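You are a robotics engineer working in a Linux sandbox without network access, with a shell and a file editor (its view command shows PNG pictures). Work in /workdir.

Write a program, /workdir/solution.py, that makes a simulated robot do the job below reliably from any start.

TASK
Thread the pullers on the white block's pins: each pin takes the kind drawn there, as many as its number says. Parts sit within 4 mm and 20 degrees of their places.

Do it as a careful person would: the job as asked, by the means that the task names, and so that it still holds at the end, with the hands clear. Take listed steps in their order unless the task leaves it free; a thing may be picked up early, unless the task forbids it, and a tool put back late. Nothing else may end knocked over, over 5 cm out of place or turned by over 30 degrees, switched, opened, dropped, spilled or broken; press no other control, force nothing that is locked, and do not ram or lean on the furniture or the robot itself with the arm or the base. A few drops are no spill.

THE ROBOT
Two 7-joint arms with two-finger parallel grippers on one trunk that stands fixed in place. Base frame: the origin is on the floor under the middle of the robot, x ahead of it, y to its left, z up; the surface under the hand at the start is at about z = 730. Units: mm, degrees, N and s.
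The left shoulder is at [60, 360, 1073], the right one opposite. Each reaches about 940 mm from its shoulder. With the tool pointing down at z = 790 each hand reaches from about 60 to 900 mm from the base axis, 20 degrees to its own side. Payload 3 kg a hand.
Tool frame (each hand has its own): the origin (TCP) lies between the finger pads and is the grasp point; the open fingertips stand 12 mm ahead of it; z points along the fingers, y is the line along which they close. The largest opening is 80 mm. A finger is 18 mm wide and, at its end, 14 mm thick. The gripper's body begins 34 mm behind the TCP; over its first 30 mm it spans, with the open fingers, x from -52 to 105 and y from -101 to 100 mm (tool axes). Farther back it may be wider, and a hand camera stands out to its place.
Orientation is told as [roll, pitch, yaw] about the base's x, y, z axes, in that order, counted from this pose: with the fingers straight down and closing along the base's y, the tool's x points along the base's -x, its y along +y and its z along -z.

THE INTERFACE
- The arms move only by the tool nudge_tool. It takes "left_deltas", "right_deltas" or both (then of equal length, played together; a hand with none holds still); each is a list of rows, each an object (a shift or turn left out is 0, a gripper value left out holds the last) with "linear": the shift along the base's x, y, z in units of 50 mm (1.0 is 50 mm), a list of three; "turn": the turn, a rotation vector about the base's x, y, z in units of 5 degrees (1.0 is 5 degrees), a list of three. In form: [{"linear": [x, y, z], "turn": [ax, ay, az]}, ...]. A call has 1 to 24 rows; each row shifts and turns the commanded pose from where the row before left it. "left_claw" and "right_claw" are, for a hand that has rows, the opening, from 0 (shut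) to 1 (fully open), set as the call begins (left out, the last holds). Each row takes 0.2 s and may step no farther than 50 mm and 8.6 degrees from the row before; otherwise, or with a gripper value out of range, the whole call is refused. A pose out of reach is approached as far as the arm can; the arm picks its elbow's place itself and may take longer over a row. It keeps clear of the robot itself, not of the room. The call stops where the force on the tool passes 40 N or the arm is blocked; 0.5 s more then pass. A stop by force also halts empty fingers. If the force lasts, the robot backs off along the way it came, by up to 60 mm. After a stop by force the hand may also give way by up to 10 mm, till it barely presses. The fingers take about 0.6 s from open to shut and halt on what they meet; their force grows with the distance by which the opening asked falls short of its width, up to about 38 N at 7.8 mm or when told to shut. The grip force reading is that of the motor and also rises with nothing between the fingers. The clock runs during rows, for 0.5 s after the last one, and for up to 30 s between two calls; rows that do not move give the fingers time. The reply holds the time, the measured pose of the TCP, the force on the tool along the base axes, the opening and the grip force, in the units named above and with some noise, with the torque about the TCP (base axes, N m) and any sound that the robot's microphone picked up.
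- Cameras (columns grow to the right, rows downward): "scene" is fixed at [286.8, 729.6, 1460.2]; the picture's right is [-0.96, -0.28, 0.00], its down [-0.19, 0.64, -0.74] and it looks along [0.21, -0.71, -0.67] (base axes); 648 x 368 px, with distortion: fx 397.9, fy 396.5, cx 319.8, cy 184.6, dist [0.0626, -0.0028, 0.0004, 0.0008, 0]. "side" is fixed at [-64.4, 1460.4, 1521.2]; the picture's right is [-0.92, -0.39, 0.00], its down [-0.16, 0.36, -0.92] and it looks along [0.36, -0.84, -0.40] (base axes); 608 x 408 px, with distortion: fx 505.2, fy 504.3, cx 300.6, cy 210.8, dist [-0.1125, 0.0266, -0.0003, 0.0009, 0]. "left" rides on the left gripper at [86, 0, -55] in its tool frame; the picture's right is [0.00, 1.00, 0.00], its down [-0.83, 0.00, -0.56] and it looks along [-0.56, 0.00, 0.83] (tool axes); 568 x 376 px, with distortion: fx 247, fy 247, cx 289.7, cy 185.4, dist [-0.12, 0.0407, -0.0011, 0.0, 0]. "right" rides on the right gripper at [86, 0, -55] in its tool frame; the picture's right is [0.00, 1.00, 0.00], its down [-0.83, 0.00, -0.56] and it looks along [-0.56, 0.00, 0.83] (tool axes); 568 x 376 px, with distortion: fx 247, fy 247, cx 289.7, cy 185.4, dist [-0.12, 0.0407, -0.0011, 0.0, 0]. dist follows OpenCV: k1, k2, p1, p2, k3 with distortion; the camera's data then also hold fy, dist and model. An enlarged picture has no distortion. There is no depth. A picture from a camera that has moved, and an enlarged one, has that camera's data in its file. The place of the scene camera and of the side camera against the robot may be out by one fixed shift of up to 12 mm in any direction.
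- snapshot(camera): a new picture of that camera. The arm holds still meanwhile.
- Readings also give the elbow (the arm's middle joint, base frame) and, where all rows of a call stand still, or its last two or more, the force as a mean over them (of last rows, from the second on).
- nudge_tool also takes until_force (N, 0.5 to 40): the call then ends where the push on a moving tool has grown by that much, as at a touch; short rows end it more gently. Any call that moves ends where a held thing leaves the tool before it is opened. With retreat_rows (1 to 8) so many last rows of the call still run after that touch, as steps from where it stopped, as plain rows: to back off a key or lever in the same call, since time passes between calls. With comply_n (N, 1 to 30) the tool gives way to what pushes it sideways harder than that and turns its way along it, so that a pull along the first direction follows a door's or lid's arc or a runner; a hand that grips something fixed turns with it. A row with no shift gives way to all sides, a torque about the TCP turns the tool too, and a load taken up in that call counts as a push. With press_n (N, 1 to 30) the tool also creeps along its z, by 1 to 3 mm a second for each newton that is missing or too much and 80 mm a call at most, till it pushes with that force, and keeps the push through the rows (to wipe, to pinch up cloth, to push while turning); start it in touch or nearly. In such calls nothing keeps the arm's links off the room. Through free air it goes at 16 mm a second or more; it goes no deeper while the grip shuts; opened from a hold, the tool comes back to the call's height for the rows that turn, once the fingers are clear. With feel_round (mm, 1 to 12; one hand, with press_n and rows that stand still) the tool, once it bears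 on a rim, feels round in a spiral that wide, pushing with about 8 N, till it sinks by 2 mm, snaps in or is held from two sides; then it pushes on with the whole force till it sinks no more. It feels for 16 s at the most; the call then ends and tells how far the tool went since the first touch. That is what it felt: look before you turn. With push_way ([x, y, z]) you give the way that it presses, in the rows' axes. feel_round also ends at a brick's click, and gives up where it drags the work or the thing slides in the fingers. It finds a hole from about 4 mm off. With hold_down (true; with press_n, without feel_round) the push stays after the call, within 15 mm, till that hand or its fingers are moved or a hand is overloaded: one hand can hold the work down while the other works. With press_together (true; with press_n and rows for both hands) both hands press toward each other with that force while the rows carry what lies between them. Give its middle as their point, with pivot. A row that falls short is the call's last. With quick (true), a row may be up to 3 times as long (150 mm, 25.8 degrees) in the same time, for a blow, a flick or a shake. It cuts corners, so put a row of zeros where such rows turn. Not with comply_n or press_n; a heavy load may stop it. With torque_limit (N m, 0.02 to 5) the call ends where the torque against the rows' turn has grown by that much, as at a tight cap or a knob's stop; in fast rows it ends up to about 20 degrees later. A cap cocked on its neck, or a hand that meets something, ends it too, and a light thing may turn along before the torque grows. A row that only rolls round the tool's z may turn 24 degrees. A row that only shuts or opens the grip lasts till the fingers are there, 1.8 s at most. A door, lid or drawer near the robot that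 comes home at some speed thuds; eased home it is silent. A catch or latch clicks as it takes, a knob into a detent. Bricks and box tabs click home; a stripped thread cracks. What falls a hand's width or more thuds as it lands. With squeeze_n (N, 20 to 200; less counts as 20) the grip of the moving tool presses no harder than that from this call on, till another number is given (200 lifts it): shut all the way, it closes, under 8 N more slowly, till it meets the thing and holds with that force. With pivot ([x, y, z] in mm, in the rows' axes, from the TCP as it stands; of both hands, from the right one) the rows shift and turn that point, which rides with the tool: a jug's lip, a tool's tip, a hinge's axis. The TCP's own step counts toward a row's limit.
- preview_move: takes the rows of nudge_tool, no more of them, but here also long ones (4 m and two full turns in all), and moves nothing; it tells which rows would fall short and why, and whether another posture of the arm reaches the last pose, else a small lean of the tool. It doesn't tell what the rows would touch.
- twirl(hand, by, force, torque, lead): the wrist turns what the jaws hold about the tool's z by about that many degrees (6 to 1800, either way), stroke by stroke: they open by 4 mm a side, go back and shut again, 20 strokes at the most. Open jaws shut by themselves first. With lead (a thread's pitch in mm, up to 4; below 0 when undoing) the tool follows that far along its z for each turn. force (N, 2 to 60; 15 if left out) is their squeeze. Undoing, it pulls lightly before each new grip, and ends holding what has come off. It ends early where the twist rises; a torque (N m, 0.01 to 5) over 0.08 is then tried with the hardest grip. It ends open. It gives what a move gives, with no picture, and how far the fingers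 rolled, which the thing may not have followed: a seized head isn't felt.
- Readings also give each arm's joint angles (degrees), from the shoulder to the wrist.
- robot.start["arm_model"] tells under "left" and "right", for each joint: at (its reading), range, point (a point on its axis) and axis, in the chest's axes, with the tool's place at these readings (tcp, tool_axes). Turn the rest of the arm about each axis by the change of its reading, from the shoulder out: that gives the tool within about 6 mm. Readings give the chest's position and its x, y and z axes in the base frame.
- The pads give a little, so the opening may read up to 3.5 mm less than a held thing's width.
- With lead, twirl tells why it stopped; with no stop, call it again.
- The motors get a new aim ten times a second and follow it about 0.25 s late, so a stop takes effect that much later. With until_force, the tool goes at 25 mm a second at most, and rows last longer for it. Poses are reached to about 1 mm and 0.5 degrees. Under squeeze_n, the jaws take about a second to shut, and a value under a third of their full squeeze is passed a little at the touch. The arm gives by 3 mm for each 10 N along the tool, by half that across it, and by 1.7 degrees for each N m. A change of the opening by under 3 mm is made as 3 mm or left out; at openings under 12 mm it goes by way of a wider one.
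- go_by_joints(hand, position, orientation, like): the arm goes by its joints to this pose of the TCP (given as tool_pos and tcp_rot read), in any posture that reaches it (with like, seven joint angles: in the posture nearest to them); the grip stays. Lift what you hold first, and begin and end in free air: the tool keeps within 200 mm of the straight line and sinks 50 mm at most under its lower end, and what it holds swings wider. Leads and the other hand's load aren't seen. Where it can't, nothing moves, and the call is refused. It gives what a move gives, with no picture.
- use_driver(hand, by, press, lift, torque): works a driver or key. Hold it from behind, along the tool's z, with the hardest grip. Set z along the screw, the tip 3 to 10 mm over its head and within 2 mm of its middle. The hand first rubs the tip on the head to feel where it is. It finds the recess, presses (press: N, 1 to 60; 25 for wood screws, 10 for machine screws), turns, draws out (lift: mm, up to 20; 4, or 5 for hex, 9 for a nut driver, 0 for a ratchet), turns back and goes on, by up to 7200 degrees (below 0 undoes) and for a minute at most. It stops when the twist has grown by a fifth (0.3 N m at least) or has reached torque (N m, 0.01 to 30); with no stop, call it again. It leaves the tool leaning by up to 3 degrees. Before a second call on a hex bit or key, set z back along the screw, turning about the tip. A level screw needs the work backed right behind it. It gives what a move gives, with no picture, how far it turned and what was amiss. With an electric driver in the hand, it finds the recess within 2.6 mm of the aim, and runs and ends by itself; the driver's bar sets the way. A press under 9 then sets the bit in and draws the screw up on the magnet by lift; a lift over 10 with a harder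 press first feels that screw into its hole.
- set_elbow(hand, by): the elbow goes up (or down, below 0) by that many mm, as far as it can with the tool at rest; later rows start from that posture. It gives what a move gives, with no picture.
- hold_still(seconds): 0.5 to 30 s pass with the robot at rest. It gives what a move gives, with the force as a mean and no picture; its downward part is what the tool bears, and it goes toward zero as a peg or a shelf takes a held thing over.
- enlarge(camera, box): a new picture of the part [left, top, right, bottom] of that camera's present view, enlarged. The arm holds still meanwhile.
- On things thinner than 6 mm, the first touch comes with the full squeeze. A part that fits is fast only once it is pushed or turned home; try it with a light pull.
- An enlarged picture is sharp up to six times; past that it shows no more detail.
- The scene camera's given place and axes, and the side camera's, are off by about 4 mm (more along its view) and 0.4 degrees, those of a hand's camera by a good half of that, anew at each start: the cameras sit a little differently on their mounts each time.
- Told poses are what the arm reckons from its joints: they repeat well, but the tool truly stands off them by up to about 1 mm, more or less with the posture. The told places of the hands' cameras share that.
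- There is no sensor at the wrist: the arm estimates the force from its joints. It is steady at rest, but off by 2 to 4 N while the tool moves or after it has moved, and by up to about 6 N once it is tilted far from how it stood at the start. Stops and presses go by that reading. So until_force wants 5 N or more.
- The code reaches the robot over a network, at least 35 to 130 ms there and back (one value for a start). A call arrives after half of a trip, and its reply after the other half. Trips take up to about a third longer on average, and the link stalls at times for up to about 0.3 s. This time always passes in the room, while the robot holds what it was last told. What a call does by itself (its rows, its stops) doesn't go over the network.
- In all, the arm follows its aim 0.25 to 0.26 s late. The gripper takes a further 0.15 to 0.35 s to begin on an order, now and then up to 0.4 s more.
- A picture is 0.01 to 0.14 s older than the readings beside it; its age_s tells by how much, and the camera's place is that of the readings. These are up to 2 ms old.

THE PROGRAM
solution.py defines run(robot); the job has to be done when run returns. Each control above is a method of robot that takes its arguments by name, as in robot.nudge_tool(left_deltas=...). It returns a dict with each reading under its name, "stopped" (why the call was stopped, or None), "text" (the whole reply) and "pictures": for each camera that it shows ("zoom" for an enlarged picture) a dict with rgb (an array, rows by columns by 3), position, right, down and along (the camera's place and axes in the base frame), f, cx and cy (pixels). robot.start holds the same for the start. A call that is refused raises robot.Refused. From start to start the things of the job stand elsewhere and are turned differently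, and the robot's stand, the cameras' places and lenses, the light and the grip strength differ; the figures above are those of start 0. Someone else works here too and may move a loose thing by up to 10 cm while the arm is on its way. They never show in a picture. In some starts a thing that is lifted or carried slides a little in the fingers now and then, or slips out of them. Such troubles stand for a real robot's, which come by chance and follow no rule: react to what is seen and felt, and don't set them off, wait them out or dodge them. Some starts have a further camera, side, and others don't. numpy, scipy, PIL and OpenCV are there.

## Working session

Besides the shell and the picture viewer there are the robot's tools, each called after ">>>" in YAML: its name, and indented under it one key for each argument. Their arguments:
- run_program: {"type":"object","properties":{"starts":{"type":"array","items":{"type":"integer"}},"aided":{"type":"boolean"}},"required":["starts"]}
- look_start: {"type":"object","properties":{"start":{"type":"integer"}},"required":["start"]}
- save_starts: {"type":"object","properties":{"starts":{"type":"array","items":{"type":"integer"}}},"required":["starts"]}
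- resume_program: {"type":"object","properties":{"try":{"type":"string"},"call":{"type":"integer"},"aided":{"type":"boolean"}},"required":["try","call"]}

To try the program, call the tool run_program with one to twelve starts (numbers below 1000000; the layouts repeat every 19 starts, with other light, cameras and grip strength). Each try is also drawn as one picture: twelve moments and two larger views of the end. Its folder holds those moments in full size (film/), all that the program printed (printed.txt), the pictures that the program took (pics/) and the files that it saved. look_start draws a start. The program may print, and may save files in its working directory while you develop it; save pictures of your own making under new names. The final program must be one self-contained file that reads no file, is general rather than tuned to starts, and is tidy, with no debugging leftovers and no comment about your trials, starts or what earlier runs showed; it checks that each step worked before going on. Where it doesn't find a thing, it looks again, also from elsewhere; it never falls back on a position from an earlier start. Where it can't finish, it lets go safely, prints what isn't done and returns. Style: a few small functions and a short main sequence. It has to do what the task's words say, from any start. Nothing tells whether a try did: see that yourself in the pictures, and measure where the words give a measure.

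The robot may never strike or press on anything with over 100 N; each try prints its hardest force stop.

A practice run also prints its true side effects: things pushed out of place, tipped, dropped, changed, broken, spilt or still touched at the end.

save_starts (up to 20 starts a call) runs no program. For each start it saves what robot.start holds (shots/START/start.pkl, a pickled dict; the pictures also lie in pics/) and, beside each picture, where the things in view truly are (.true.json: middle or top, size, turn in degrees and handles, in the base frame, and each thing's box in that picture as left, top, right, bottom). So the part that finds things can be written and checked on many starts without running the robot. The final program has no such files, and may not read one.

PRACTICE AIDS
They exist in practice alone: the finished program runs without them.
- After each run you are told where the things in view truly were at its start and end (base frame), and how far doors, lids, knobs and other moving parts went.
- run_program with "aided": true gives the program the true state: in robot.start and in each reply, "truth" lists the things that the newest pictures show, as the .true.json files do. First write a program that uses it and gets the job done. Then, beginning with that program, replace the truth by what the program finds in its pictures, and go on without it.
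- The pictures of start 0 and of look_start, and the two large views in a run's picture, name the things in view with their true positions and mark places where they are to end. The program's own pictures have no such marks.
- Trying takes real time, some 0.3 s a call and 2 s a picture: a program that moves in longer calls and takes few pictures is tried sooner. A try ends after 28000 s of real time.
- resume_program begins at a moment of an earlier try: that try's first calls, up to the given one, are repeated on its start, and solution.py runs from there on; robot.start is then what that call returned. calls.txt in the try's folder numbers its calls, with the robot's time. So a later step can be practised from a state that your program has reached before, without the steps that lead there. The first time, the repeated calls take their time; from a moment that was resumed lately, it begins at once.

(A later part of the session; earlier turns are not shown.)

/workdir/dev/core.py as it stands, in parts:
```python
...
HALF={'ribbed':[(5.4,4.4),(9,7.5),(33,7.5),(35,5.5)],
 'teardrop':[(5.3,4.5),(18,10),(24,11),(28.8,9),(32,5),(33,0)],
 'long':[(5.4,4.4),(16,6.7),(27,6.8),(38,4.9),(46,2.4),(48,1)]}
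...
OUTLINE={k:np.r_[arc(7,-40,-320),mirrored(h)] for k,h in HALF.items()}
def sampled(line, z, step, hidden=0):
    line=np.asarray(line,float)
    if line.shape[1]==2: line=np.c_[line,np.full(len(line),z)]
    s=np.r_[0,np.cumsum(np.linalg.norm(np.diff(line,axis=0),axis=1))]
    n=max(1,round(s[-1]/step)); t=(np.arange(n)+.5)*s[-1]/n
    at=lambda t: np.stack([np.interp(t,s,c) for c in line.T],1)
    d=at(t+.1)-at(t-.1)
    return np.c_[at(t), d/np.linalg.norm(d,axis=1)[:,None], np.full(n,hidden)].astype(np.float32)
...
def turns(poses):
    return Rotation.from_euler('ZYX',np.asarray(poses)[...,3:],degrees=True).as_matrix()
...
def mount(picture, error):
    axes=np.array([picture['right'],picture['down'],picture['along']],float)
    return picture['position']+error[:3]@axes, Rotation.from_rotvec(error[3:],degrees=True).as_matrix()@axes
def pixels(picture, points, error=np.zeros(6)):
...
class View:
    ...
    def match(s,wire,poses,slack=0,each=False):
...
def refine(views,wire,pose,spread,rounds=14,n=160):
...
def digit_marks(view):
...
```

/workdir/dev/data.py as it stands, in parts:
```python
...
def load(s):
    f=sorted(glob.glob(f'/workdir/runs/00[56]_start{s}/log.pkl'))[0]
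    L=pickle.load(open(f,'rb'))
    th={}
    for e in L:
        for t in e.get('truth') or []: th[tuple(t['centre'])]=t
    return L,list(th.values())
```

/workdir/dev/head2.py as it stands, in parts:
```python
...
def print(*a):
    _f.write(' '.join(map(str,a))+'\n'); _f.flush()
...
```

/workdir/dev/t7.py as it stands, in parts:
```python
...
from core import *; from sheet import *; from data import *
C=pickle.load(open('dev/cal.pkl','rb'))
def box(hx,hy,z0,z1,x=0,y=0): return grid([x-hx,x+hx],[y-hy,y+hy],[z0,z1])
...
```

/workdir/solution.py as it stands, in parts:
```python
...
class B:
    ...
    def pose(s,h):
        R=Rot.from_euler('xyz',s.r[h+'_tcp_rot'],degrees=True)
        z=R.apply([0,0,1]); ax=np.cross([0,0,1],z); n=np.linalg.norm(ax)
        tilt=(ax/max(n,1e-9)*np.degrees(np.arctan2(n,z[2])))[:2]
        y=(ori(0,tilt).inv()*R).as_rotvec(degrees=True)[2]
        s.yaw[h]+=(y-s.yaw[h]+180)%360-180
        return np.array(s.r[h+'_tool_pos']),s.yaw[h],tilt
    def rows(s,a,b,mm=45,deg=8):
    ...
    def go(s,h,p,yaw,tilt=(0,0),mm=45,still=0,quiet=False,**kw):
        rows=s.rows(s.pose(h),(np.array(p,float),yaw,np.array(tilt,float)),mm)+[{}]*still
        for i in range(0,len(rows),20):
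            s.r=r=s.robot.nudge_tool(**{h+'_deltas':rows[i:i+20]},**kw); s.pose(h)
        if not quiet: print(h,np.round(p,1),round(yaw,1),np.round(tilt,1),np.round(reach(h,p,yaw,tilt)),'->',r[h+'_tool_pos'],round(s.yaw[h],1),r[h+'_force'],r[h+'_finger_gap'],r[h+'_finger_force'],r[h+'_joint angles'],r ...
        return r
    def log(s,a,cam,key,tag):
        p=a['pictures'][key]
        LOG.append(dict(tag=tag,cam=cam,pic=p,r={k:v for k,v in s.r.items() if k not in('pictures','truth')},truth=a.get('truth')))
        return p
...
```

View /workdir/v/a.png

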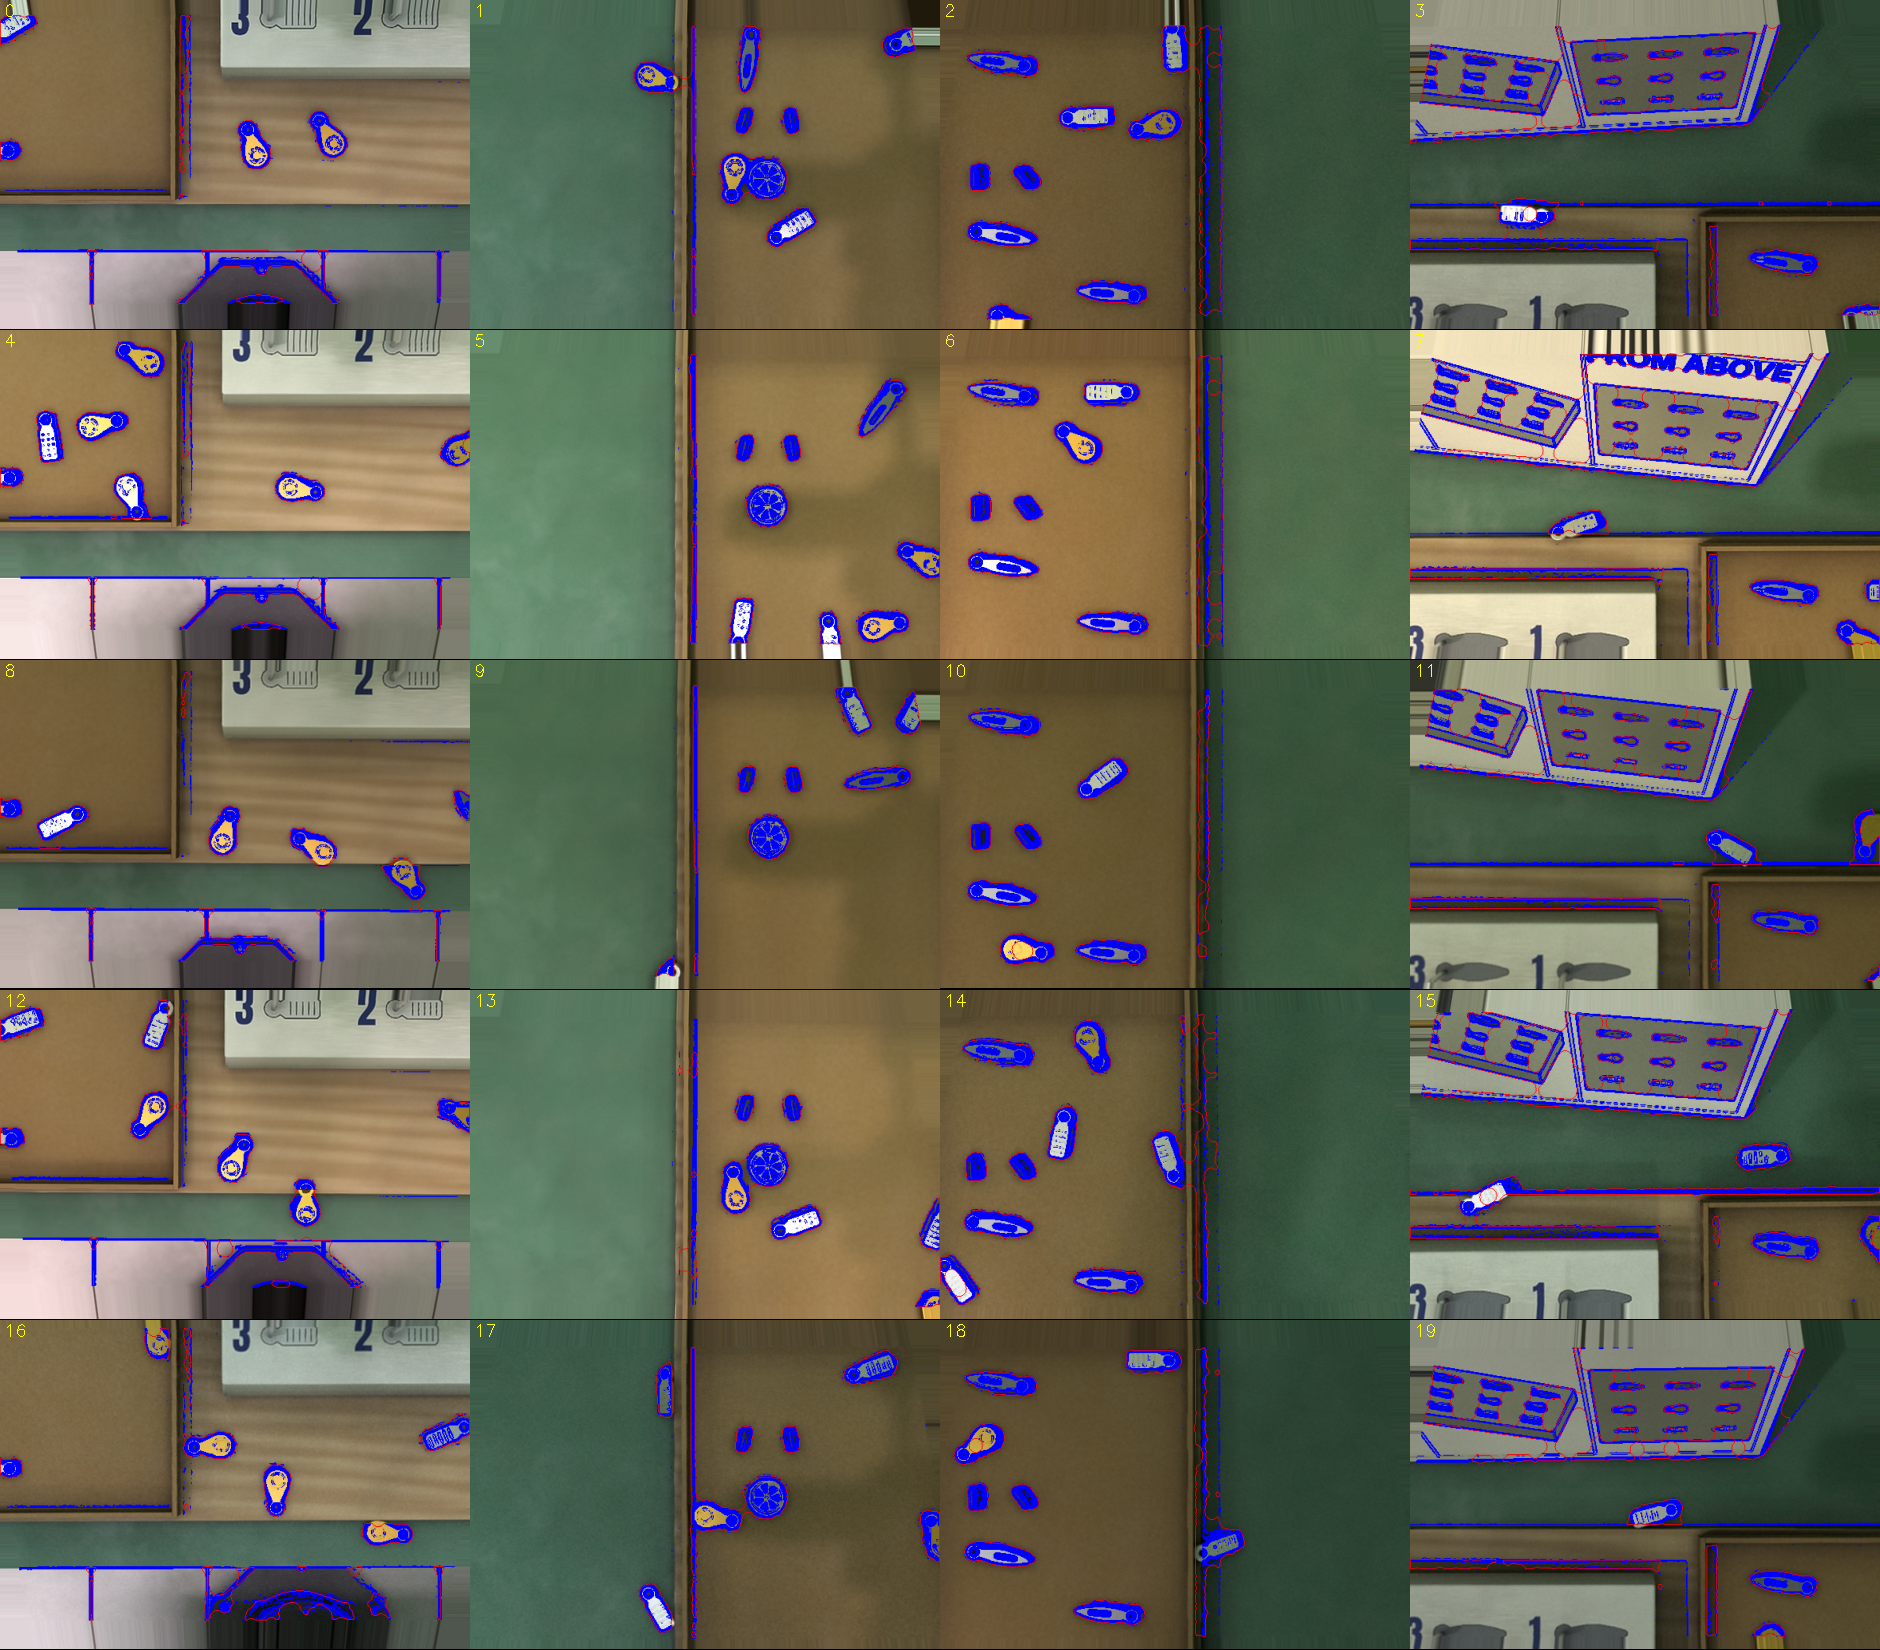

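```bash
cd /workdir; cat > dev/t8.py <<'E'
import sys,pickle,time; sys.path.insert(0,'dev')
from core import *; from sheet import *; from data import *
np.set_printoptions(suppress=True,precision=2,linewidth=200)
C=pickle.load(open('dev/cal.pkl','rb'))
PR={k:sampled(OUTLINE[k],0,1.2) for k in HALF}
acc={};off={}
for s in range(0,19,2):
    L,T=load(s); bx,by=L[0]['block']
    for e in L:
        if e['tag']!='survey' or abs(e['pic']['position'][0]-bx)>50: continue
        v=View(e['pic'],np.array([bx,by,784.]),(110,160),C[s][e['cam']])
        if v.valid.sum()<1000: continue
        for P,a,b in digit_marks(v):
            c=P.mean(0); i=int(round((c[0]-bx)/58))+1; j=int(round((c[1]-by-38)/92))+1
            if not(0<=i<3 and 0<=j<3): continue
            yaws=np.arange(0,360,5.); 
            poses=np.array([[c[0]+r*np.cos(np.radians(y)),c[1]+r*np.sin(np.radians(y)),784,y,0,0] for y in yaws for r in(18,20,22,24,26)])
            f=[]
            for k in HALF:
                sc=v.match(PR[k],poses,1); f.append((*refine([v],PR[k],poses[sc.argmax()],[1.5,1.5,0,3,0,0],10,80),k))
            f.sort(key=lambda x:-x[1]); p=f[0][0]
            off.setdefault((i,j),[]).append([*(p[:2]-c[:2]),(p[3]+180)%360-180,f[0][1],f[1][1],list(HALF).index(f[0][2])])
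            q=(P-c)@turns(p); q-=(q.min(0)+q.max(0))/2
            H=np.histogram2d(-q[:,1],q[:,0],(7,5),[(-12.6,12.6),(-7,7)])[0]/v.res**2/(3.6*2.8)
            acc.setdefault([[3,2,3],[3,1,2],[1,3,2]][i][j],[]).append(H)
            if s==0: print(i,j,np.ptp(q,axis=0))
for k in sorted(off): print(k,len(off[k]),np.median(off[k],0),np.std(off[k],0))
for k in acc: print(k); print((np.mean(acc[k],0)*9).round().astype(int))
E
python3 dev/t8.py
```

```text
0 1 [13.24 24.72  0.  ]
2 1 [12.67 24.7   0.  ]
1 1 [ 7.8 24.6  0. ]
1 2 [12.98 24.61  0.  ]
2 2 [13.03 24.63  0.  ]
0 2 [12.95 25.24  0.  ]
0 0 [12.43 24.83  0.  ]
1 0 [12.46 24.84  0.  ]
2 0 [ 7.89 24.85  0.  ]
0 1 [12.51 24.86  0.  ]
(0, 0) 10 [  0.38 -21.   -90.1    0.67   0.36   0.  ] [0.64 0.57 0.3  0.08 0.02 0.  ]
(0, 1) 20 [  0.28 -20.97 -90.08   0.67   0.39   0.  ] [0.72 0.26 0.24 0.02 0.02 0.  ]
(0, 2) 10 [ -0.83 -21.05 -90.08   0.66   0.39   0.  ] [0.49 0.23 0.13 0.03 0.01 0.  ]
(1, 0) 10 [  0.71 -21.41 -90.24   0.53   0.33   1.  ] [0.58 0.38 0.43 0.02 0.01 0.  ]
(1, 1) 10 [ -0.02 -21.02 -90.14   0.6    0.35   1.  ] [0.5  0.12 0.2  0.03 0.01 0.  ]
(1, 2) 10 [  0.06 -21.33 -89.93   0.54   0.33   1.  ] [0.45 0.38 0.34 0.02 0.01 0.  ]
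(2, 0) 10 [ -0.94 -21.81 -89.69   0.54   0.36   2.  ] [0.27 0.35 0.32 0.04 0.01 0.  ]
(2, 1) 10 [ -0.21 -20.94 -90.1    0.51   0.38   2.  ] [0.12 0.18 0.84 0.05 0.02 0.  ]
(2, 2) 10 [ -0.22 -21.37 -89.9    0.54   0.39   2.  ] [0.27 0.24 0.64 0.06 0.01 0.  ]
2
[[2 8 9 8 2]
 [7 9 3 9 7]
 [6 6 1 9 7]
 [0 0 6 8 3]
 [0 5 9 3 0]
 [4 9 6 2 2]
 [7 9 9 9 7]]
3
[[3 8 9 8 3]
 [7 9 3 9 7]
 [0 0 4 9 6]
 [0 0 7 9 4]
 [5 5 0 9 8]
 [7 8 3 9 7]
 [3 8 9 8 2]]
1
[[ 0  2  8  8  0]
 [ 0  7 10  8  0]
 [ 0  0  8  8  0]
 [ 0  0  8  8  0]
 [ 0  0  8  8  0]
 [ 0  0  8  8  0]
 [ 0  0  8  8  0]]
```

```bash
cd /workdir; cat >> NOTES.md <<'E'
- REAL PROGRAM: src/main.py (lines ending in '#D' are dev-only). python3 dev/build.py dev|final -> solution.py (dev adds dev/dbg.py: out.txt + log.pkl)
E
cat > dev/build.py <<'E'
import sys,re
s=open('/workdir/src/main.py').read()
if sys.argv[1]=='final':
    s=''.join(l for l in s.splitlines(True) if not l.rstrip().endswith('#D'))
else:
    s=s+'\n\n'+open('/workdir/dev/dbg.py').read()
open(sys.argv[2] if len(sys.argv)>2 else '/workdir/solution.py','w').write(s)
compile(s,'solution.py','exec')
print(len(s.splitlines()),'lines')
E
cat > dev/dbg.py <<'E'
import pickle as _pickle, traceback as _tb
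_LOG=[]; _OUT=[]; _N=[0,0.]
def _fmt(a):
    if isinstance(a,np.ndarray): return '['+' '.join(f'{x:.1f}' for x in a.ravel())+']'
    if isinstance(a,(float,np.floating)): return f'{a:.2f}'
    return str(a)
def dbg(*a):
    if _OUT: _OUT[0].write(f'{_N[0]:4d} {_N[1]:6.1f} '+' '.join(map(_fmt,a))+'\n'); _OUT[0].flush()
def keep(tag,views,kind=None,pose=None,**more):
    if not _OUT: return
    dbg(f'  #{len(_LOG)} {tag}',kind,pose,*[x for k,v in more.items() for x in (k,v)])
    _LOG.append(dict(tag=tag,kind=kind,pose=None if pose is None else np.array(pose),call=_N[0],views=[v.args for v in views],**more))
class _Spy:
    def __init__(s,robot): s._r=robot; s.start=robot.start; s.Refused=robot.Refused
    def __getattr__(s,name):
        def call(**kw):
            _N[0]+=1
            r=getattr(s._r,name)(**kw); _N[1]=r.get('time_s',_N[1])
            odd=[l for l in r['text'].split('\n') if any(w in l for w in('reach','sound','hear','thud','left the','leaves','blocked','limit')) and 'every row' not in l]
            if odd: dbg('    !',name,' | '.join(odd)[:230])
            return r
        return call
_run=run
def run(robot):
    _OUT.append(open('out.txt','w'))
    try: _run(_Spy(robot))
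    except Exception:
        dbg(_tb.format_exc()); raise
    finally: _pickle.dump(_LOG,open('log.pkl','wb'))
E
cat > src/main.py <<'E'
"""Thread the bag pullers on the pins of the white block.

Things are found by matching their known edges to the hand cameras' pictures. A height map
of the table tells how the hand can take each puller. Poses are (x, y, z, yaw, pitch, roll)
in mm and degrees. A puller's origin is under its eye, with x toward its tail; a hand's is
its TCP, with z up the fingers and x away from its camera.
"""
from dataclasses import dataclass

import cv2
import numpy as np
from scipy import ndimage
from scipy.optimize import least_squares
from scipy.spatial.transform import Rotation

TABLE_TOP, BOARD_TOP, TRAY_FLOOR, TRAY_RIM, BLOCK_TOP, PIN_TOP = 730.0, 739.0, 743.0, 761.0, 784.0, 810.0
BLOCK_HALF, BOARD_HALF, TRAY_HALF = (94.5, 145.5), (167.2, 424.5), (162.5, 117.5)
TRAY_WALL, TRAY_PLACES = 4, (-300, 300)
CARD_HALF, CARD_HEIGHT, CARD_SLOPE = 215, 270, 1.73
THICKNESS, FINGERTIP = 5.0, 12.0
FLANKS = {
    "ribbed": [(5.4, 4.4), (9, 7.5), (33, 7.5), (35, 5.5)],
    "teardrop": [(5.3, 4.5), (18, 10), (24, 11), (28.8, 9), (32, 5), (33, 0)],
    "long": [(5.4, 4.4), (16, 6.7), (27, 6.8), (38, 4.9), (46, 2.4), (48, 1)],
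}
SLOT = [(19, -1.8), (35, -1.8), (36.3, 0), (35, 1.8), (19, 1.8), (17.7, 0), (19, -1.8)]
GLYPHS = {
    1: "02880 07980 00880 00880 00880 00880 00880",
    2: "28982 79397 66197 00683 05930 49622 79997",
    3: "38983 79397 00496 00794 55098 78397 38982",
    4: "00792 04992 18692 58092 99999 22393 00192",
    5: "79996 79220 79882 56398 33098 79397 38982",
}
RNG = np.random.default_rng(0)


class Blocked(Exception):
    """A move that should have been free was stopped."""


# Geometry

def grid(*axes):
    return np.stack(np.meshgrid(*axes, indexing="ij"), -1).reshape(-1, len(axes)).astype(float)


def span(half, step):
    return np.arange(-(half // step), half // step + 1) * step


def wrapped(angle):
    return (angle + 180) % 360 - 180


def turns(poses):
    return Rotation.from_euler("ZYX", np.asarray(poses)[..., 3:], degrees=True).as_matrix()


def placed(points, pose):
    return np.asarray(points) @ turns(pose).T + pose[:3]


def compose(first, second):
    turn = Rotation.from_matrix(turns(first) @ turns(second))
    return np.r_[placed(second[:3], first), turn.as_euler("ZYX", degrees=True)]


def inverse(pose):
    turn = turns(pose).T
    return np.r_[-turn @ pose[:3], Rotation.from_matrix(turn).as_euler("ZYX", degrees=True)]


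def shifted(pose, x=0, y=0, z=0):
    return pose + [x, y, z, 0, 0, 0]


def at_height(pose, z):
    return shifted(pose, z=z - pose[2])


def lean(poses):
    return np.hypot(poses[..., 4], poses[..., 5])


def arc(radius, start=0, end=360):
    angles = np.radians(np.linspace(start, end, 25))
    return radius * np.c_[np.cos(angles), np.sin(angles)]


def rectangle(half, y=0, inset=0):
    return np.array([(1, 1), (1, -1), (-1, -1), (-1, 1), (1, 1)]) * (np.array(half) - inset) + (0, y)


def level(line, z):
    return np.c_[line, np.full(len(line), z)]


def wire(line, step, foot=False):
    """Rows of point, tangent and a flag for foot edges, which show only on the camera's side."""
    line = np.asarray(line, float)
    run_length = np.r_[0, np.cumsum(np.linalg.norm(np.diff(line, axis=0), axis=1))]
    count = round(run_length[-1] / step)
    marks = (np.arange(count) + 0.5) * run_length[-1] / count
    behind, points, ahead = (np.transpose([np.interp(marks + d, run_length, c) for c in line.T]) for d in (-.1, 0, .1))
    tangents = (ahead - behind) / np.linalg.norm(ahead - behind, axis=1, keepdims=True)
    return np.c_[points, tangents, np.full(count, foot)].astype(np.float32)


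def widened(edges, by):
    moved = edges.copy()
    moved[:, :2] += by * np.c_[-edges[:, 4], edges[:, 3]]
    return moved


def puller_wire(kind):
    outline, top = OUTLINES[kind], THICKNESS - 0.2
    parts = [wire(level(outline, top), 1.5), wire(level(arc(3.6), top), 0.8),
             wire(level(outline, 0.3), 3, True), wire(level(arc(3.5), 0.3), 2, True)]
    return np.concatenate(parts + [wire(level(SLOT, top), 2.5)] * (kind == "long"))


def pinches(kind):
    """Ways to pinch a puller: the pads' middle (x, y), their heading, the width, the contact's offset."""
    points, rows = wire(level(OUTLINES[kind], 0), 0.5)[:, :3], []
    for heading in range(0, 180, 6):
        frame = turns([0, 0, 0, heading, 0, 0])
        along, across, _ = (points @ frame).T
        for middle in np.arange(np.ceil(along.min()), along.max(), 2):
            pad, beyond = abs(along - middle) < 7, abs(along - middle) < 10
            high, low = across[pad].max(), across[pad].min()
            one, other = along[pad & (across > high - 0.15)], along[pad & (across < low + 0.15)]
            skew = max(one.min() - other.max(), other.min() - one.max()) / (high - low)
            if np.ptp(across[beyond]) < high - low + 0.3 and skew < 0.15:
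                place = frame @ (middle, (high + low) / 2, 0)
                rows.append((*place[:2], heading, high - low, (one.mean() + other.mean()) / 2 - middle))
    return np.array(rows)


def hand_underside():
    """Points under the shut hand, and for each the way it moves along y as the fingers open."""
    fingers = [(-9, 9, -3, 14.5, -FINGERTIP)] + [(-12, 12, 12, 13 + h * 2 / 3, h) for h in (5, 10, 15, 20)]
    body = [(-32, 32, 0, 102, 32), (32, 52, 0, 17, 39), (-110, -32, 0, 17, 44), (-60, 60, 55, 60, 105),
            (-60, -55, 0, 60, 105), (55, 60, 0, 60, 105)]
    rows = []
    for patches, opens in ((fingers, 1), (body, 0)):
        for x0, x1, y0, y1, z in patches:
            rows.append(grid(*(np.linspace(a, b, int((b - a) / 6) + 2) for a, b in ((x0, x1), (y0, y1))), [z], [opens]))
    return np.concatenate(rows + [row * (1, -1, 1, -1) for row in rows])


OUTLINES = {kind: np.r_[arc(7, -40, -320), flank, np.multiply(flank[::-1], (1, -1))] for kind, flank in FLANKS.items()}
PULLERS = {kind: puller_wire(kind) for kind in FLANKS}
DRAWINGS = {kind: np.concatenate([widened(wire(level(line, 0), 1.5), by) for by in (-0.45, 0.45)])
            for kind, line in OUTLINES.items()}
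PINCHES = {kind: pinches(kind) for kind in FLANKS}
UNDERSIDE = hand_underside()
BLOCK = wire(level(rectangle(BLOCK_HALF), BLOCK_TOP), 8)
BOARD = np.concatenate(
    [wire(level(rectangle(BOARD_HALF), BOARD_TOP), 20)]
    + [wire(level(rectangle(TRAY_HALF, y, inset), TRAY_RIM), 25) for y in TRAY_PLACES for inset in (0, TRAY_WALL)])
CARD = wire([(150 / CARD_SLOPE, CARD_HALF, TABLE_TOP + 150), (0, CARD_HALF, TABLE_TOP),
             (0, -CARD_HALF, TABLE_TOP), (150 / CARD_SLOPE, -CARD_HALF, TABLE_TOP + 150)], 8)
TABLE_EDGE = wire([(0, 450, TABLE_TOP), (0, -450, TABLE_TOP)], 15)


# Vision

def camera_frame(picture, error):
    axes = np.array([picture["right"], picture["down"], picture["along"]])
    return picture["position"] + error[:3] @ axes, Rotation.from_rotvec(error[3:], degrees=True).as_matrix() @ axes


def pixels(picture, error, points):
    place, axes = camera_frame(picture, error)
    seen = (points - place) @ axes.T
    x, y = np.clip(seen[..., :2] / np.maximum(seen[..., 2:], 1), -3, 3).T
    k1, k2, p1, p2, k3 = picture.get("dist", np.zeros(5))
    r = x * x + y * y
    bend = 1 + r * (k1 + r * (k2 + r * k3)) + 2 * p1 * y + 2 * p2 * x
    return np.stack([picture["f"] * (x * bend + p2 * r) + picture["cx"],
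                     picture.get("fy", picture["f"]) * (y * bend + p1 * r) + picture["cy"]]).T


def disc(radius):
    return cv2.getStructuringElement(cv2.MORPH_ELLIPSE, (int(2 * radius) | 1,) * 2)


class View:
    """A picture redrawn on the level plane through `centre`, with the direction of its edges."""

    def __init__(self, picture, error, centre, half, scale=None):
        self.args = (picture, np.array(error), np.array(centre), half, scale)  #D
        half = np.broadcast_to(half, 2)
        self.picture, self.place = picture, camera_frame(picture, error)[0]
        self.scale = float(scale or 1.1 * picture["f"] / np.linalg.norm(centre - self.place))
        self.corner = centre - np.r_[half, 0]
        cells = np.dstack(np.meshgrid(*(np.arange(int(2 * h * self.scale)) for h in half)))
        source = pixels(picture, error, self.world(cells)).astype(np.float32)
        self.rgb = cv2.remap(picture["rgb"], source, None, cv2.INTER_CUBIC, borderMode=cv2.BORDER_REPLICATE)
        self.valid = ((source > 1) & (source < np.array(picture["rgb"].shape[1::-1]) - 2)).all(2)
        smooth = cv2.GaussianBlur(np.log(self.rgb.astype(np.float32) + 20), (0, 0), 0.7)
        gx, gy = (cv2.Scharr(smooth, -1, *way) / 32 * self.valid[..., None] for way in ((1, 0), (0, 1)))
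        xx, yy, xy = (gx * gx).mean(2), (gy * gy).mean(2), (gx * gy).mean(2)
        self.strength = np.sqrt(xx + yy)
        self.grain = float(np.median(self.strength[self.valid])) if self.valid.any() else 0.0
        norm = cv2.dilate(xx + yy, np.ones((3, 3))) + (3 * self.grain) ** 2 + 0.012 ** 2
        self.fields = {0: np.dstack([xx - yy, 2 * xy]) / norm[..., None]}

    def world(self, cells, z=None):
        """Where cells of the view lie, on its own plane or at height z."""
        points = self.corner + np.insert(np.asarray(cells) / self.scale, 2, 0, axis=-1)
        if z is None:
            return points
        return self.place + (points - self.place) * (z - self.place[2]) / (self.corner[2] - self.place[2])

    def cells(self, points):
        ray = points - self.place
        on_plane = self.place[:2] + ray[..., :2] * (self.corner[2] - self.place[2]) / ray[..., 2:]
        return (on_plane - self.corner[:2]) * self.scale

    def field(self, blur):
        if blur not in self.fields:
            field = cv2.GaussianBlur(self.fields[0], (0, 0), blur) * float(np.hypot(1, blur))
            self.fields[blur] = field / np.maximum(1, np.linalg.norm(field, axis=2, keepdims=True))
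        return self.fields[blur]

    def match(self, edges, poses, slack):
        """How well (up to 1) the edges lie on the picture's at each pose, give or take `slack` mm."""
        poses = np.reshape(poses, (-1, 6))
        turn = turns(poses).astype(np.float32)
        rays = turn @ edges[:, :3].T + (poses[:, :3] - self.place).astype(np.float32)[..., None]
        tangents = turn @ edges[:, 3:6].T
        x, y = rays[:, 0] / rays[:, 2], rays[:, 1] / rays[:, 2]
        dx, dy = tangents[:, 0] - x * tangents[:, 2], tangents[:, 1] - y * tangents[:, 2]
        x0, y0, depth = ((self.place - self.corner) * self.scale).tolist()
        blur = 0 if slack * self.scale < 0.7 else 2 ** round(np.log2(slack * self.scale))
        field = cv2.remap(self.field(blur), x0 - depth * x, y0 - depth * y, cv2.INTER_LINEAR)
        agree = (field[..., 0] * (dy * dy - dx * dx) - field[..., 1] * 2 * dx * dy) / (dx * dx + dy * dy + 1e-9)
        outward = turn[..., :2] @ np.c_[-edges[:, 4], edges[:, 3]].T
        shown = (edges[:, 6] == 0) | ((outward * rays).sum(1) < 0)
        return (agree * shown).sum(1) / shown.sum(1)


def match(views, edges, poses, slack=0.3):
    return np.mean([view.match(edges, poses, slack) for view in views], 0)


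def refine(views, edges, pose, spread, rounds=14, count=160):
    """The best pose near `pose`, and its score, by a random search that narrows from `spread`."""
    pose, free = np.array(pose, float), np.array(spread) > 0
    covariance = np.diag(np.square(spread, dtype=float)[free])
    size = abs(edges[:, :2]).max() / 100
    levers = np.array([1, 1, 0.3, size, size / 4, size / 10])[free]
    weights = np.log((count // 6 + 0.5) / np.arange(1, count // 6 + 1))
    weights /= weights.sum()
    for _ in range(rounds):
        steps = RNG.standard_normal((count, free.sum())) @ np.linalg.cholesky(covariance).T
        poses = np.tile(pose, (count, 1))
        poses[:, free] += steps
        slack = 0.3 * np.sqrt(np.diag(covariance) @ levers ** 2)
        best = steps[np.argsort(np.maximum(0, lean(poses) - 50) - match(views, edges, poses, slack))[:len(weights)]]
        pose[free] += weights @ best
        covariance = 0.25 * covariance + 0.75 * (best.T * weights) @ best
    return pose, match(views, edges, pose)[0]


def search(views, edges, about, reach, step):
    """The best level pose within `reach` (x, y, yaw) of `about`, and its score."""
    offsets = grid(*map(span, reach, step))
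    poses = np.tile(np.array(about, float), (len(offsets), 1))
    poses[:, [0, 1, 3]] += offsets
    scores = np.concatenate([match(views, edges, part, step[0] / 2) for part in np.array_split(poses, len(poses) // 4000 + 1)])
    fits = []
    for _ in range(6):
        best = scores.argmax()
        fits.append(refine(views, edges, poses[best], np.array([*step[:2], 0, step[2], 0, 0]) / 2, 9, 90))
        scores[(abs(offsets - offsets[best]) <= 1.5 * np.array(step)).all(1)] = -1
    return max(fits, key=lambda fit: fit[1])


def blue_marks(view):
    """The digits printed in blue on a lighter ground, each as the points of its ink."""
    image = cv2.GaussianBlur(view.rgb, (0, 0), 0.5).astype(np.float32) + 5
    ink = image / cv2.morphologyEx(image, cv2.MORPH_CLOSE, np.ones((int(16 * view.scale) | 1,) * 2))
    blueness = np.log(ink[..., 2] / ink[..., :2].mean(2))
    labels, _ = ndimage.label((ink[..., 0] < 0.6) & (blueness > 0.05))
    inside, marks = ndimage.binary_erosion(view.valid, iterations=2), []
    for label, box in enumerate(ndimage.find_objects(labels), 1):
        mask = labels[box] == label
        if (60 < mask.sum() / view.scale ** 2 < 400 and 18 < max(mask.shape) / view.scale < 33
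                and blueness[box][mask].mean() > 0.16 and inside[box].all()):
            marks.append(view.world(np.argwhere(mask)[:, ::-1] + (box[1].start, box[0].start)))
    return marks


def read_digit(ink, pose):
    along, up, _ = (ink @ turns(pose)).T
    along, up = (values - (values.min() + values.max()) / 2 for values in (along, up))
    cells = np.histogram2d(-up, along, (7, 5), [(-12.6, 12.6), (-7, 7)])[0].ravel()
    return max(GLYPHS, key=lambda digit: np.corrcoef(cells, [int(c) for c in GLYPHS[digit] if c != " "])[0, 1])


def eye_cells(view):
    """Cells of the view where a puller's eye may be."""
    offsets = grid(*[span(int(9 * view.scale), 1)] * 2) / view.scale
    radii, side = np.hypot(*offsets.T) + 1e-6, round(np.sqrt(len(offsets)))
    rings = [np.exp(-2 * (radii - radius) ** 2) for radius in (3.6, 6.9)]
    ring = sum(r / r.sum() for r in rings) / 2 / radii ** 2
    y, x = offsets.T
    field = view.field(2 ** round(np.log2(max(1, view.scale / 2))))
    score = sum(cv2.filter2D(field[..., i], -1, (ring * k).reshape(side, side)) for i, k in enumerate((x * x - y * y, 2 * x * y)))
    return np.argwhere((score == ndimage.maximum_filter(score, int(6 * view.scale))) & (score > 0.22))[:, ::-1]


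def quality(view, kind, pose):
    """The poorest match among a puller's eye and its two flanks."""
    top = PULLERS[kind][PULLERS[kind][:, 6] == 0]
    eye = np.hypot(top[:, 0], top[:, 1]) < 7.2
    return min(view.match(top[part], pose, 0.4)[0] for part in (eye, ~eye & (top[:, 1] > 0), ~eye & (top[:, 1] < 0)))


def identify(view, eye):
    """The puller that fits best round an eye."""
    poses = np.array([(*eye, yaw, *tilt) for yaw in range(0, 360, 6) for tilt in grid((0, -20, 20), (0, -33, 33))])
    fits = []
    for kind, edges in PULLERS.items():
        pose, score = refine([view], edges, poses[view.match(edges, poses, 0.8).argmax()], (0.7, 0.7, 0, 3, 8, 12), 9, 90)
        fits.append((score, Puller(kind, pose, quality(view, kind, pose))))
    return max(fits, key=lambda fit: fit[0])[1]


# The table and what is on it

@dataclass(eq=False)
class Puller:
    kind: str
    pose: np.ndarray
    quality: float = 0.0
    tries: int = 0

    def outline(self, z=THICKNESS):
        return placed(level(OUTLINES[self.kind], z), self.pose)

    def middle(self):
        return placed(((FLANKS[self.kind][-1][0] - 7) / 2, 0, THICKNESS / 2), self.pose)


@dataclass(eq=False)
class Pin:
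    kind: str
    wanted: int
    pose: np.ndarray
    digit: np.ndarray
    digit_area: float
    count: int = 0

    def seat(self, below):
        return shifted(self.pose, z=below * THICKNESS)


class Table:
    """What has been found so far, and maps of it with one cell to the mm."""
    CORNER, SHAPE = np.array([100, -900]), (1800, 1200)

    def __init__(self):
        self.block = self.board = self.card = self.edge = None
        self.pins, self.pullers = [], []
        self.clutter = np.zeros(self.SHAPE, np.uint8)
        self.heights = np.full(self.SHAPE, TABLE_TOP, np.float32)

    def lookup(self, chart, points):
        x, y = np.moveaxis(np.rint(points[..., :2] - self.CORNER).astype(int), -1, 0)
        return chart[y.clip(0, self.SHAPE[0] - 1), x.clip(0, self.SHAPE[1] - 1)]

    def paint(self, chart, points, value):
        corners = np.rint((points[:, :2] - self.CORNER) * 16).astype(np.int32)
        cv2.fillPoly(chart, [corners], float(value), shift=4)

    def redraw(self):
        """Draw the heights of all that stays in its place."""
        slabs = []
        if self.edge is not None:
            slabs.append((self.edge, rectangle((500, 2000)) - (500, 0), 0))
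        if self.board is not None:
            slabs.append((self.board, rectangle(BOARD_HALF), BOARD_TOP))
            for y in TRAY_PLACES:
                slabs += [(self.board, rectangle(TRAY_HALF, y, 0.5), TRAY_RIM),
                          (self.board, rectangle(TRAY_HALF, y, TRAY_WALL + 0.5), TRAY_FLOOR)]
        slabs.append((self.block, rectangle(BLOCK_HALF), BLOCK_TOP))
        for pin in self.pins:
            slabs += [(pin.pose, OUTLINES[pin.kind], pin.seat(pin.count)[2]), (pin.pose, arc(3), PIN_TOP)]
        for depth in range(0, 200, 2):
            slabs.append((self.card, rectangle((150 - depth / 2, CARD_HALF + 8)) + (144 + depth / 2, 0),
                          TABLE_TOP + min(CARD_HEIGHT, 4 + depth * CARD_SLOPE)))
        self.heights[:] = TABLE_TOP
        for pose, line, z in slabs:
            self.paint(self.heights, placed(level(line, 0), pose), z)

    def obstacles(self, but=None):
        """The heights with the loose things on top."""
        chart = self.heights + np.float32(10) * self.clutter
        for puller in self.pullers:
            if puller is not but:
                layer = np.zeros_like(chart)
                self.paint(layer, puller.outline(), puller.outline()[:, 2].max())
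                np.maximum(chart, layer, out=chart)
        return chart

    def lowest(self, chart, poses, openings):
        """The TCP's height at which the hand comes down on the chart, for each pose."""
        points = np.tile(UNDERSIDE[:, :3], (len(poses), 1, 1))
        points[..., 1] += np.multiply.outer(openings, UNDERSIDE[:, 3]) / 2
        points = points @ turns(poses).transpose(0, 2, 1)
        return (self.lookup(chart, points + poses[:, None, :3]) - points[..., 2]).max(1)

    def in_sight(self, cameras, target):
        line = target + np.linspace(0.03, 1, 100)[:, None] * (cameras[..., None, :] - target)
        return (self.lookup(self.heights, line) < line[..., 2] + 3).all(-1)

    def open_pins(self, kind):
        return [pin for pin in self.pins if pin.kind == kind and pin.count < pin.wanted]

    def note_pullers(self, view):
        """Enter the loose pullers that a view shows, and return them."""
        seen = []
        for cell in eye_cells(view):
            heights = [z for z in (BLOCK_TOP, TRAY_FLOOR, BOARD_TOP, TABLE_TOP)
                       if z <= self.lookup(self.heights, view.world(cell, z + THICKNESS)) <= BLOCK_TOP + 3 * THICKNESS]
            on_pin = any(np.linalg.norm((view.world(cell, pin.seat(n)[2]) - pin.pose[:3])[:2]) < 5
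                         for pin in self.pins for n in range(pin.count + 1))
            if heights and not on_pin:
                seen.append(identify(view, view.world(cell, heights[0] + THICKNESS) - (0, 0, THICKNESS)))
        noted = []
        for new in sorted(seen, key=lambda puller: -puller.quality):
            near = [old for old in self.pullers if np.linalg.norm((old.middle() - new.middle())[:2]) < 11]
            if new.quality < 0.33 or any(old in noted for old in near):
                continue
            if not near:
                self.pullers.append(new)
            elif new.quality > near[0].quality - 0.2:
                near[0].kind, near[0].pose, near[0].quality = new.kind, new.pose, new.quality
            noted.append((near or [new])[0])
        return noted

    def note_clutter(self, view):
        """Map whatever else lies about: patches of sharp edges that no known thing explains."""
        known = np.zeros(view.valid.shape, np.uint8)
        solids = [np.r_[puller.outline(0), puller.outline()] for puller in self.pullers]
        solids.append(placed(np.r_[level(rectangle(BLOCK_HALF), BOARD_TOP), level(rectangle(BLOCK_HALF), PIN_TOP)], self.block))
        for y in TRAY_PLACES:
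            rims = [level(rectangle(TRAY_HALF, y, inset), z) for inset in (0, TRAY_WALL) for z in (BOARD_TOP, TRAY_RIM)]
            solids += [placed(np.concatenate([rim[i:i + 2] for rim in rims]), self.board) for i in range(4)]
        for solid in solids:
            cv2.fillConvexPoly(known, cv2.convexHull(np.rint(view.cells(solid)).astype(np.int32)), 1)
        known = cv2.dilate(known, disc(3 * view.scale))
        sharp = np.uint8(view.strength > max(0.1 / view.scale, 4 * view.grain)) & ~known
        mask = np.uint8(ndimage.binary_fill_holes(cv2.morphologyEx(sharp, cv2.MORPH_CLOSE, disc(1.5 * view.scale)))) & ~known
        mask = cv2.dilate(cv2.erode(mask, disc(4.5 * view.scale)), disc(3.5 * view.scale))
        cells = np.argwhere(ndimage.binary_erosion(view.valid, iterations=int(12 * view.scale)))
        x, y = np.rint(view.world(cells[:, ::-1])[:, :2] - self.CORNER).astype(int).T
        self.clutter[y.clip(0, self.SHAPE[0] - 1), x.clip(0, self.SHAPE[1] - 1)] = mask[tuple(cells.T)]


# The arms

class Hand:
    """One arm with its gripper and its camera."""

    def __init__(self, robot, name, table):
        self.robot, self.name, self.table, self.reply = robot, name, table, robot.start
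        self.side = 1 if name == "left" else -1
        model = robot.start["arm_model"][name]
        self.shoulder = robot.start["chest position"] + np.dot(model["point"][0], robot.start["chest axes"])
        self.posture = list(self.read("joint angles"))
        self.lens = robot.start["pictures"][name]
        self.error = np.zeros(6)
        place, axes = camera_frame(self.lens, self.error)
        self.camera, self.camera_axes = placed(place, inverse(self.pose)), axes @ turns(self.pose)
        self.other, self.parked = None, False

    def read(self, key):
        return self.reply[f"{self.name}_{key}"]

    @property
    def pose(self):
        return self.unwound(np.r_[self.read("tool_pos"), self.read("tcp_rot")[::-1]])

    def twist(self, poses):
        """The last joint's angle from the middle of its range."""
        way = poses[..., :2] - self.shoulder[:2]
        return wrapped(self.side * (poses[..., 3] - np.degrees(np.arctan2(way[..., 1], way[..., 0]))) + 45)

    def unwound(self, pose):
        way = pose[:2] - self.shoulder[:2]
        yaw = np.degrees(np.arctan2(way[1], way[0])) + self.side * (self.twist(pose) - 45)
        return np.r_[pose[:3], yaw, pose[4:]]

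    def reaches(self, poses):
        up = turns(poses)[..., 2]
        wrist = poses[..., :3] + 207 * up - self.shoulder
        along = (wrist * up).sum(-1)
        stretch = np.hypot(along, np.linalg.norm(wrist - along[..., None] * up, axis=-1) - 88)
        return (stretch > 255) & (stretch < 702) & (abs(self.twist(poses)) < 150)

    def nudge(self, rows, opening=None, **options):
        """Play rows; tell whether they all ran."""
        if opening is not None:
            options[f"{self.name}_claw"] = min(1.0, float(opening) / 80)
        for first in range(0, len(rows), 24):
            self.reply = self.robot.nudge_tool(**{f"{self.name}_deltas": rows[first:first + 24]}, **options)
            if self.reply["stopped"]:
                return False
        return True

    def move(self, *goals, step=45, **options):
        """Go straight from goal to goal; tell whether nothing stopped the hand."""
        rows, here = [], self.pose
        for goal in map(self.unwound, goals):
            count = int(max(np.linalg.norm((goal - here)[:3]) / step, np.linalg.norm((goal - here)[3:]) / 7.5)) + 1
            path = Rotation.from_matrix(turns(np.linspace(here, goal, count + 1)))
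            rows += [{"linear": ((goal - here)[:3] / count / 50).tolist(), "turn": (turn / 5).tolist()}
                     for turn in (path[1:] * path[:-1].inv()).as_rotvec(degrees=True)] + [{}]
            here = goal
        return self.nudge(rows[:-1], **options)

    def settle(self, goal):
        for _ in range(3):
            if np.linalg.norm((self.pose - goal)[:2]) < 0.5 and abs(wrapped(self.pose - goal)[2:]).max() < 1.5:
                break
            self.move(goal)

    def touch(self, z):
        """Go down gently to height z; tell whether something was met before."""
        goal = at_height(self.pose, z)
        if self.pose[2] > z + 14 and not self.move(shifted(goal, z=10), step=5, until_force=8):
            return True
        return not self.move(goal, step=1.5, until_force=6)

    def grip(self, opening):
        self.nudge([{}] * 6, opening)

    def travel(self, goal, opening=None):
        """Go to a pose over the top of everything on the way."""
        if not self.other.parked and not self.parked and goal is not None and False:  #D
            pass  #D
        start, goal = self.pose, self.unwound(goal)
        way = np.linspace(start, goal, 40)
        chart = cv2.dilate(self.table.heights, np.ones((41, 41)))
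        clear = self.table.lowest(chart, way, np.full(len(way), self.read("finger_gap"))).max()
        clear = max(clear, self.table.lowest(chart, way, np.full(len(way), opening or 0)).max()) + 15
        self.parked = False
        if start[2] < clear - 1 and not self.move(at_height(start, clear)):
            raise Blocked(self.reply["stopped"])
        if not self.move(*[at_height(goal, clear)] * int(goal[2] < clear - 1), goal, opening=opening):
            raise Blocked(self.reply["stopped"])

    def park(self):
        """Go to rest at the robot's side, and untwist the upper arm there."""
        if not self.parked:
            rest = np.r_[self.shoulder + (400, 170 * self.side, -20), 0, 0, 0]
            self.travel(rest)
            if abs(self.read("joint angles")[2]) > 30:
                self.reply = self.robot.go_by_joints(hand=self.name, position=rest[:3].tolist(),
                                                     orientation=[0, 0, 0], like=self.posture)
            self.parked = True

    def take_over(self):
        self.other.park()
        if abs(self.read("joint angles")[2]) > 50:
            self.park()

    def snapshot(self):
        return self.robot.snapshot(camera=self.name)["pictures"][self.name]

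    def view(self, centre, half, past_fingers=False):
        """An enlarged view of the square round a point, from where the hand is."""
        pose = self.pose
        right, down, along = self.camera_axes @ turns(pose).T
        lens = dict(self.lens, position=placed(self.camera, pose), right=right, down=down, along=along)
        frame = np.array(lens["rgb"].shape[1::-1], float)
        limit = frame if past_fingers else frame * (1, 0.66)
        corners = pixels(lens, self.error, centre + level(arc(1) * half, 0)).clip(0, limit)
        size = frame * np.clip((np.ptp(corners, axis=0) / frame).max(), 1 / 6, limit[1] / frame[1])
        corner = np.clip((corners.min(0) + corners.max(0) - size) / 2, 0, limit - size)
        box = np.r_[corner, corner + size].round().astype(int).tolist()
        return View(self.robot.enlarge(camera=self.name, box=box)["pictures"]["zoom"], self.error, centre, half)

    def aim(self, target, half, distance, yaws=range(0, 360, 20), least_slant=0.0):
        """Bring the camera as nearly over a point as the arm allows; tell whether it could."""
        slants = np.r_[[(0, 0)], np.concatenate([arc(slant)[:-1:2] for slant in (0.2, 0.4, 0.7, 1.1)])]
        options = grid(range(len(slants)), yaws, (-10, 0, 10, 20, 30))
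        ways = level(slants[options[:, 0].astype(int)], 1)
        cameras = target + distance * ways / np.linalg.norm(ways, axis=1, keepdims=True)
        poses = np.c_[cameras, options[:, 1:], np.zeros(len(options))]
        turn = turns(poses)
        poses[:, :3] -= turn @ self.camera
        ahead, aside, up = np.einsum("nij,ni->jn", turn, target - cameras)
        angle, slant = np.degrees(np.arctan2(ahead, -up)), np.hypot(*ways[:, :2].T)
        cut_off = np.maximum(0, abs(angle - 23) + np.degrees(np.arctan(half / distance)) - 26)
        cost = (100 * slant + 3 * cut_off + 30 * abs(aside) / distance
                + 0.1 * abs(self.twist(poses) - self.twist(self.pose)))
        usable = np.flatnonzero(self.reaches(poses) & (slant >= least_slant) & (abs(angle - 23) < 22))
        usable = usable[np.argsort(cost[usable])[:200]]
        if len(usable):
            chart = cv2.dilate(self.table.heights, np.ones((21, 21)))
            usable = usable[self.table.lowest(chart, poses[usable], np.full(len(usable), 80)) + 15 < poses[usable, 2]]
        if not len(usable):
            return False
        self.travel(poses[usable[np.argmin(cost[usable] + 100 * ~self.table.in_sight(cameras[usable], target))]])
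        return True


# Finding the job

def nearer(hands, point):
    return min(hands, key=lambda hand: np.linalg.norm(hand.shoulder - point))


def find_block(table, hands):
    """Find the block and the card behind it from high up; return the pictures taken."""
    taken = []
    for x, y in ((520, 130), (520, -130), (620, 250), (620, -250), (440, 60), (440, -60)):
        hand = nearer(hands, (x, y, TABLE_TOP))
        hand.take_over()
        hand.travel(np.array([x, y, 1080, 0, 8, 0.0]), 80)
        taken.append((hand.snapshot(), hand))
        views = [View(picture, by.error, np.array([650, 0, BLOCK_TOP]), (400, 560), 0.9) for picture, by in taken]
        marks = [mark.mean(0) for view in views for mark in blue_marks(view)]
        if len(taken) % 2 == 0 and len(marks) > 5:
            table.block, score = search(views, BLOCK, (*np.median(marks, 0)[:2], 0, 0, 0, 0), (100, 130, 45), (5, 5, 2.5))
            table.card, card_score = search(views, CARD, compose(table.block, np.array([220, 0, 0, 0, 0, 0])),
                                            (100, 250, 24), (5, 12, 2))
            keep("block", views, None, table.block, score=score, card=table.card, card_score=card_score)  #D
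            if score > 0.3:
                table.redraw()
                return True
    return False


def calibrate(hand, table):
    """Work out how the camera truly sits, from the block's digits as seen from all round."""
    hand.take_over()
    centre, sightings, digits = placed((0, 0, BLOCK_TOP), table.block), [], []
    target = centre + (-20, 50 * hand.side, 0)
    for yaw, distance, slant in ((70, 170, 0.3), (0, 300, 0), (-60, 170, 0.3), (-110, 280, 0), (-170, 170, 0.3)):
        if not hand.aim(target, 40, distance, hand.side * yaw + span(20, 10), slant):
            continue
        view = View(hand.snapshot(), hand.error, centre, 190, 2)
        for mark in blue_marks(view):
            spot = mark.mean(0)
            if all(np.linalg.norm(spot - digit) > 20 for digit in digits):
                digits.append(spot)
            index = np.linalg.norm(spot - digits, axis=1).argmin()
            sightings.append((view.picture, index, pixels(view.picture, hand.error, spot[None])[0]))

    def misfit(guess):
        spots = level(guess[6:].reshape(-1, 2), BLOCK_TOP)
        gaps = [(pixels(picture, guess[:6], spots[[i]])[0] - seen) * np.linalg.norm(spots[i] - picture["position"])
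                / picture["f"] for picture, i, seen in sightings]
        return np.r_[np.ravel(gaps), guess[:6] / (12, 12, 12, 1.2, 1.2, 1.2)]

    guess = np.r_[hand.error, [value for digit in digits for value in digit[:2]]]
    for loss in ("soft_l1", "cauchy"):
        guess = least_squares(misfit, guess, loss=loss, f_scale=0.4).x
    hand.error = guess[:6]
    dbg("calibrated", hand.name, len(sightings), len(digits), guess[:3], guess[3:6] * 10, np.median(abs(misfit(guess))), guess[6:].reshape(-1, 2).mean(0))  #D


def read_pins(hand, table):
    """Read each pin's kind, place and number off the block; tell whether all were plain to see."""
    centre = placed((0, 0, BLOCK_TOP), table.block)
    hand.take_over()
    for distance, yaws in ((300, (0, 180)), (340, range(0, 360, 20)), (260, range(0, 360, 20))):
        if not hand.aim(centre, 110, distance, yaws):
            continue
        view = hand.view(centre, np.array([125, 185]))
        table.block = refine([view], BLOCK, table.block, (3, 3, 0, 1, 0, 0))[0]
        pins = []
        for ink in blue_marks(view):
            digit = ink.mean(0)
            poses = np.array([compose(np.r_[digit, yaw, 0, 0], np.array([away, 0, 0, 0, 0, 0]))
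                              for yaw in range(0, 360, 5) for away in range(17, 27, 2)])
            fits = [(kind, *refine([view], edges, poses[view.match(edges, poses, 1).argmax()], (1.5, 1.5, 0, 3, 0, 0)))
                    for kind, edges in DRAWINGS.items()]
            kind, pose, score = max(fits, key=lambda fit: fit[2])
            if score > 0.3:
                pins.append(Pin(kind, read_digit(ink, pose), pose, digit, len(ink) / view.scale ** 2))
                dbg("pin", kind, pins[-1].wanted, pose[:4], pose[:2] - table.block[:2], *[fit[2] for fit in fits])  #D
        keep("pins", [view], None, table.block)  #D
        table.pins = max(table.pins, pins, key=len)
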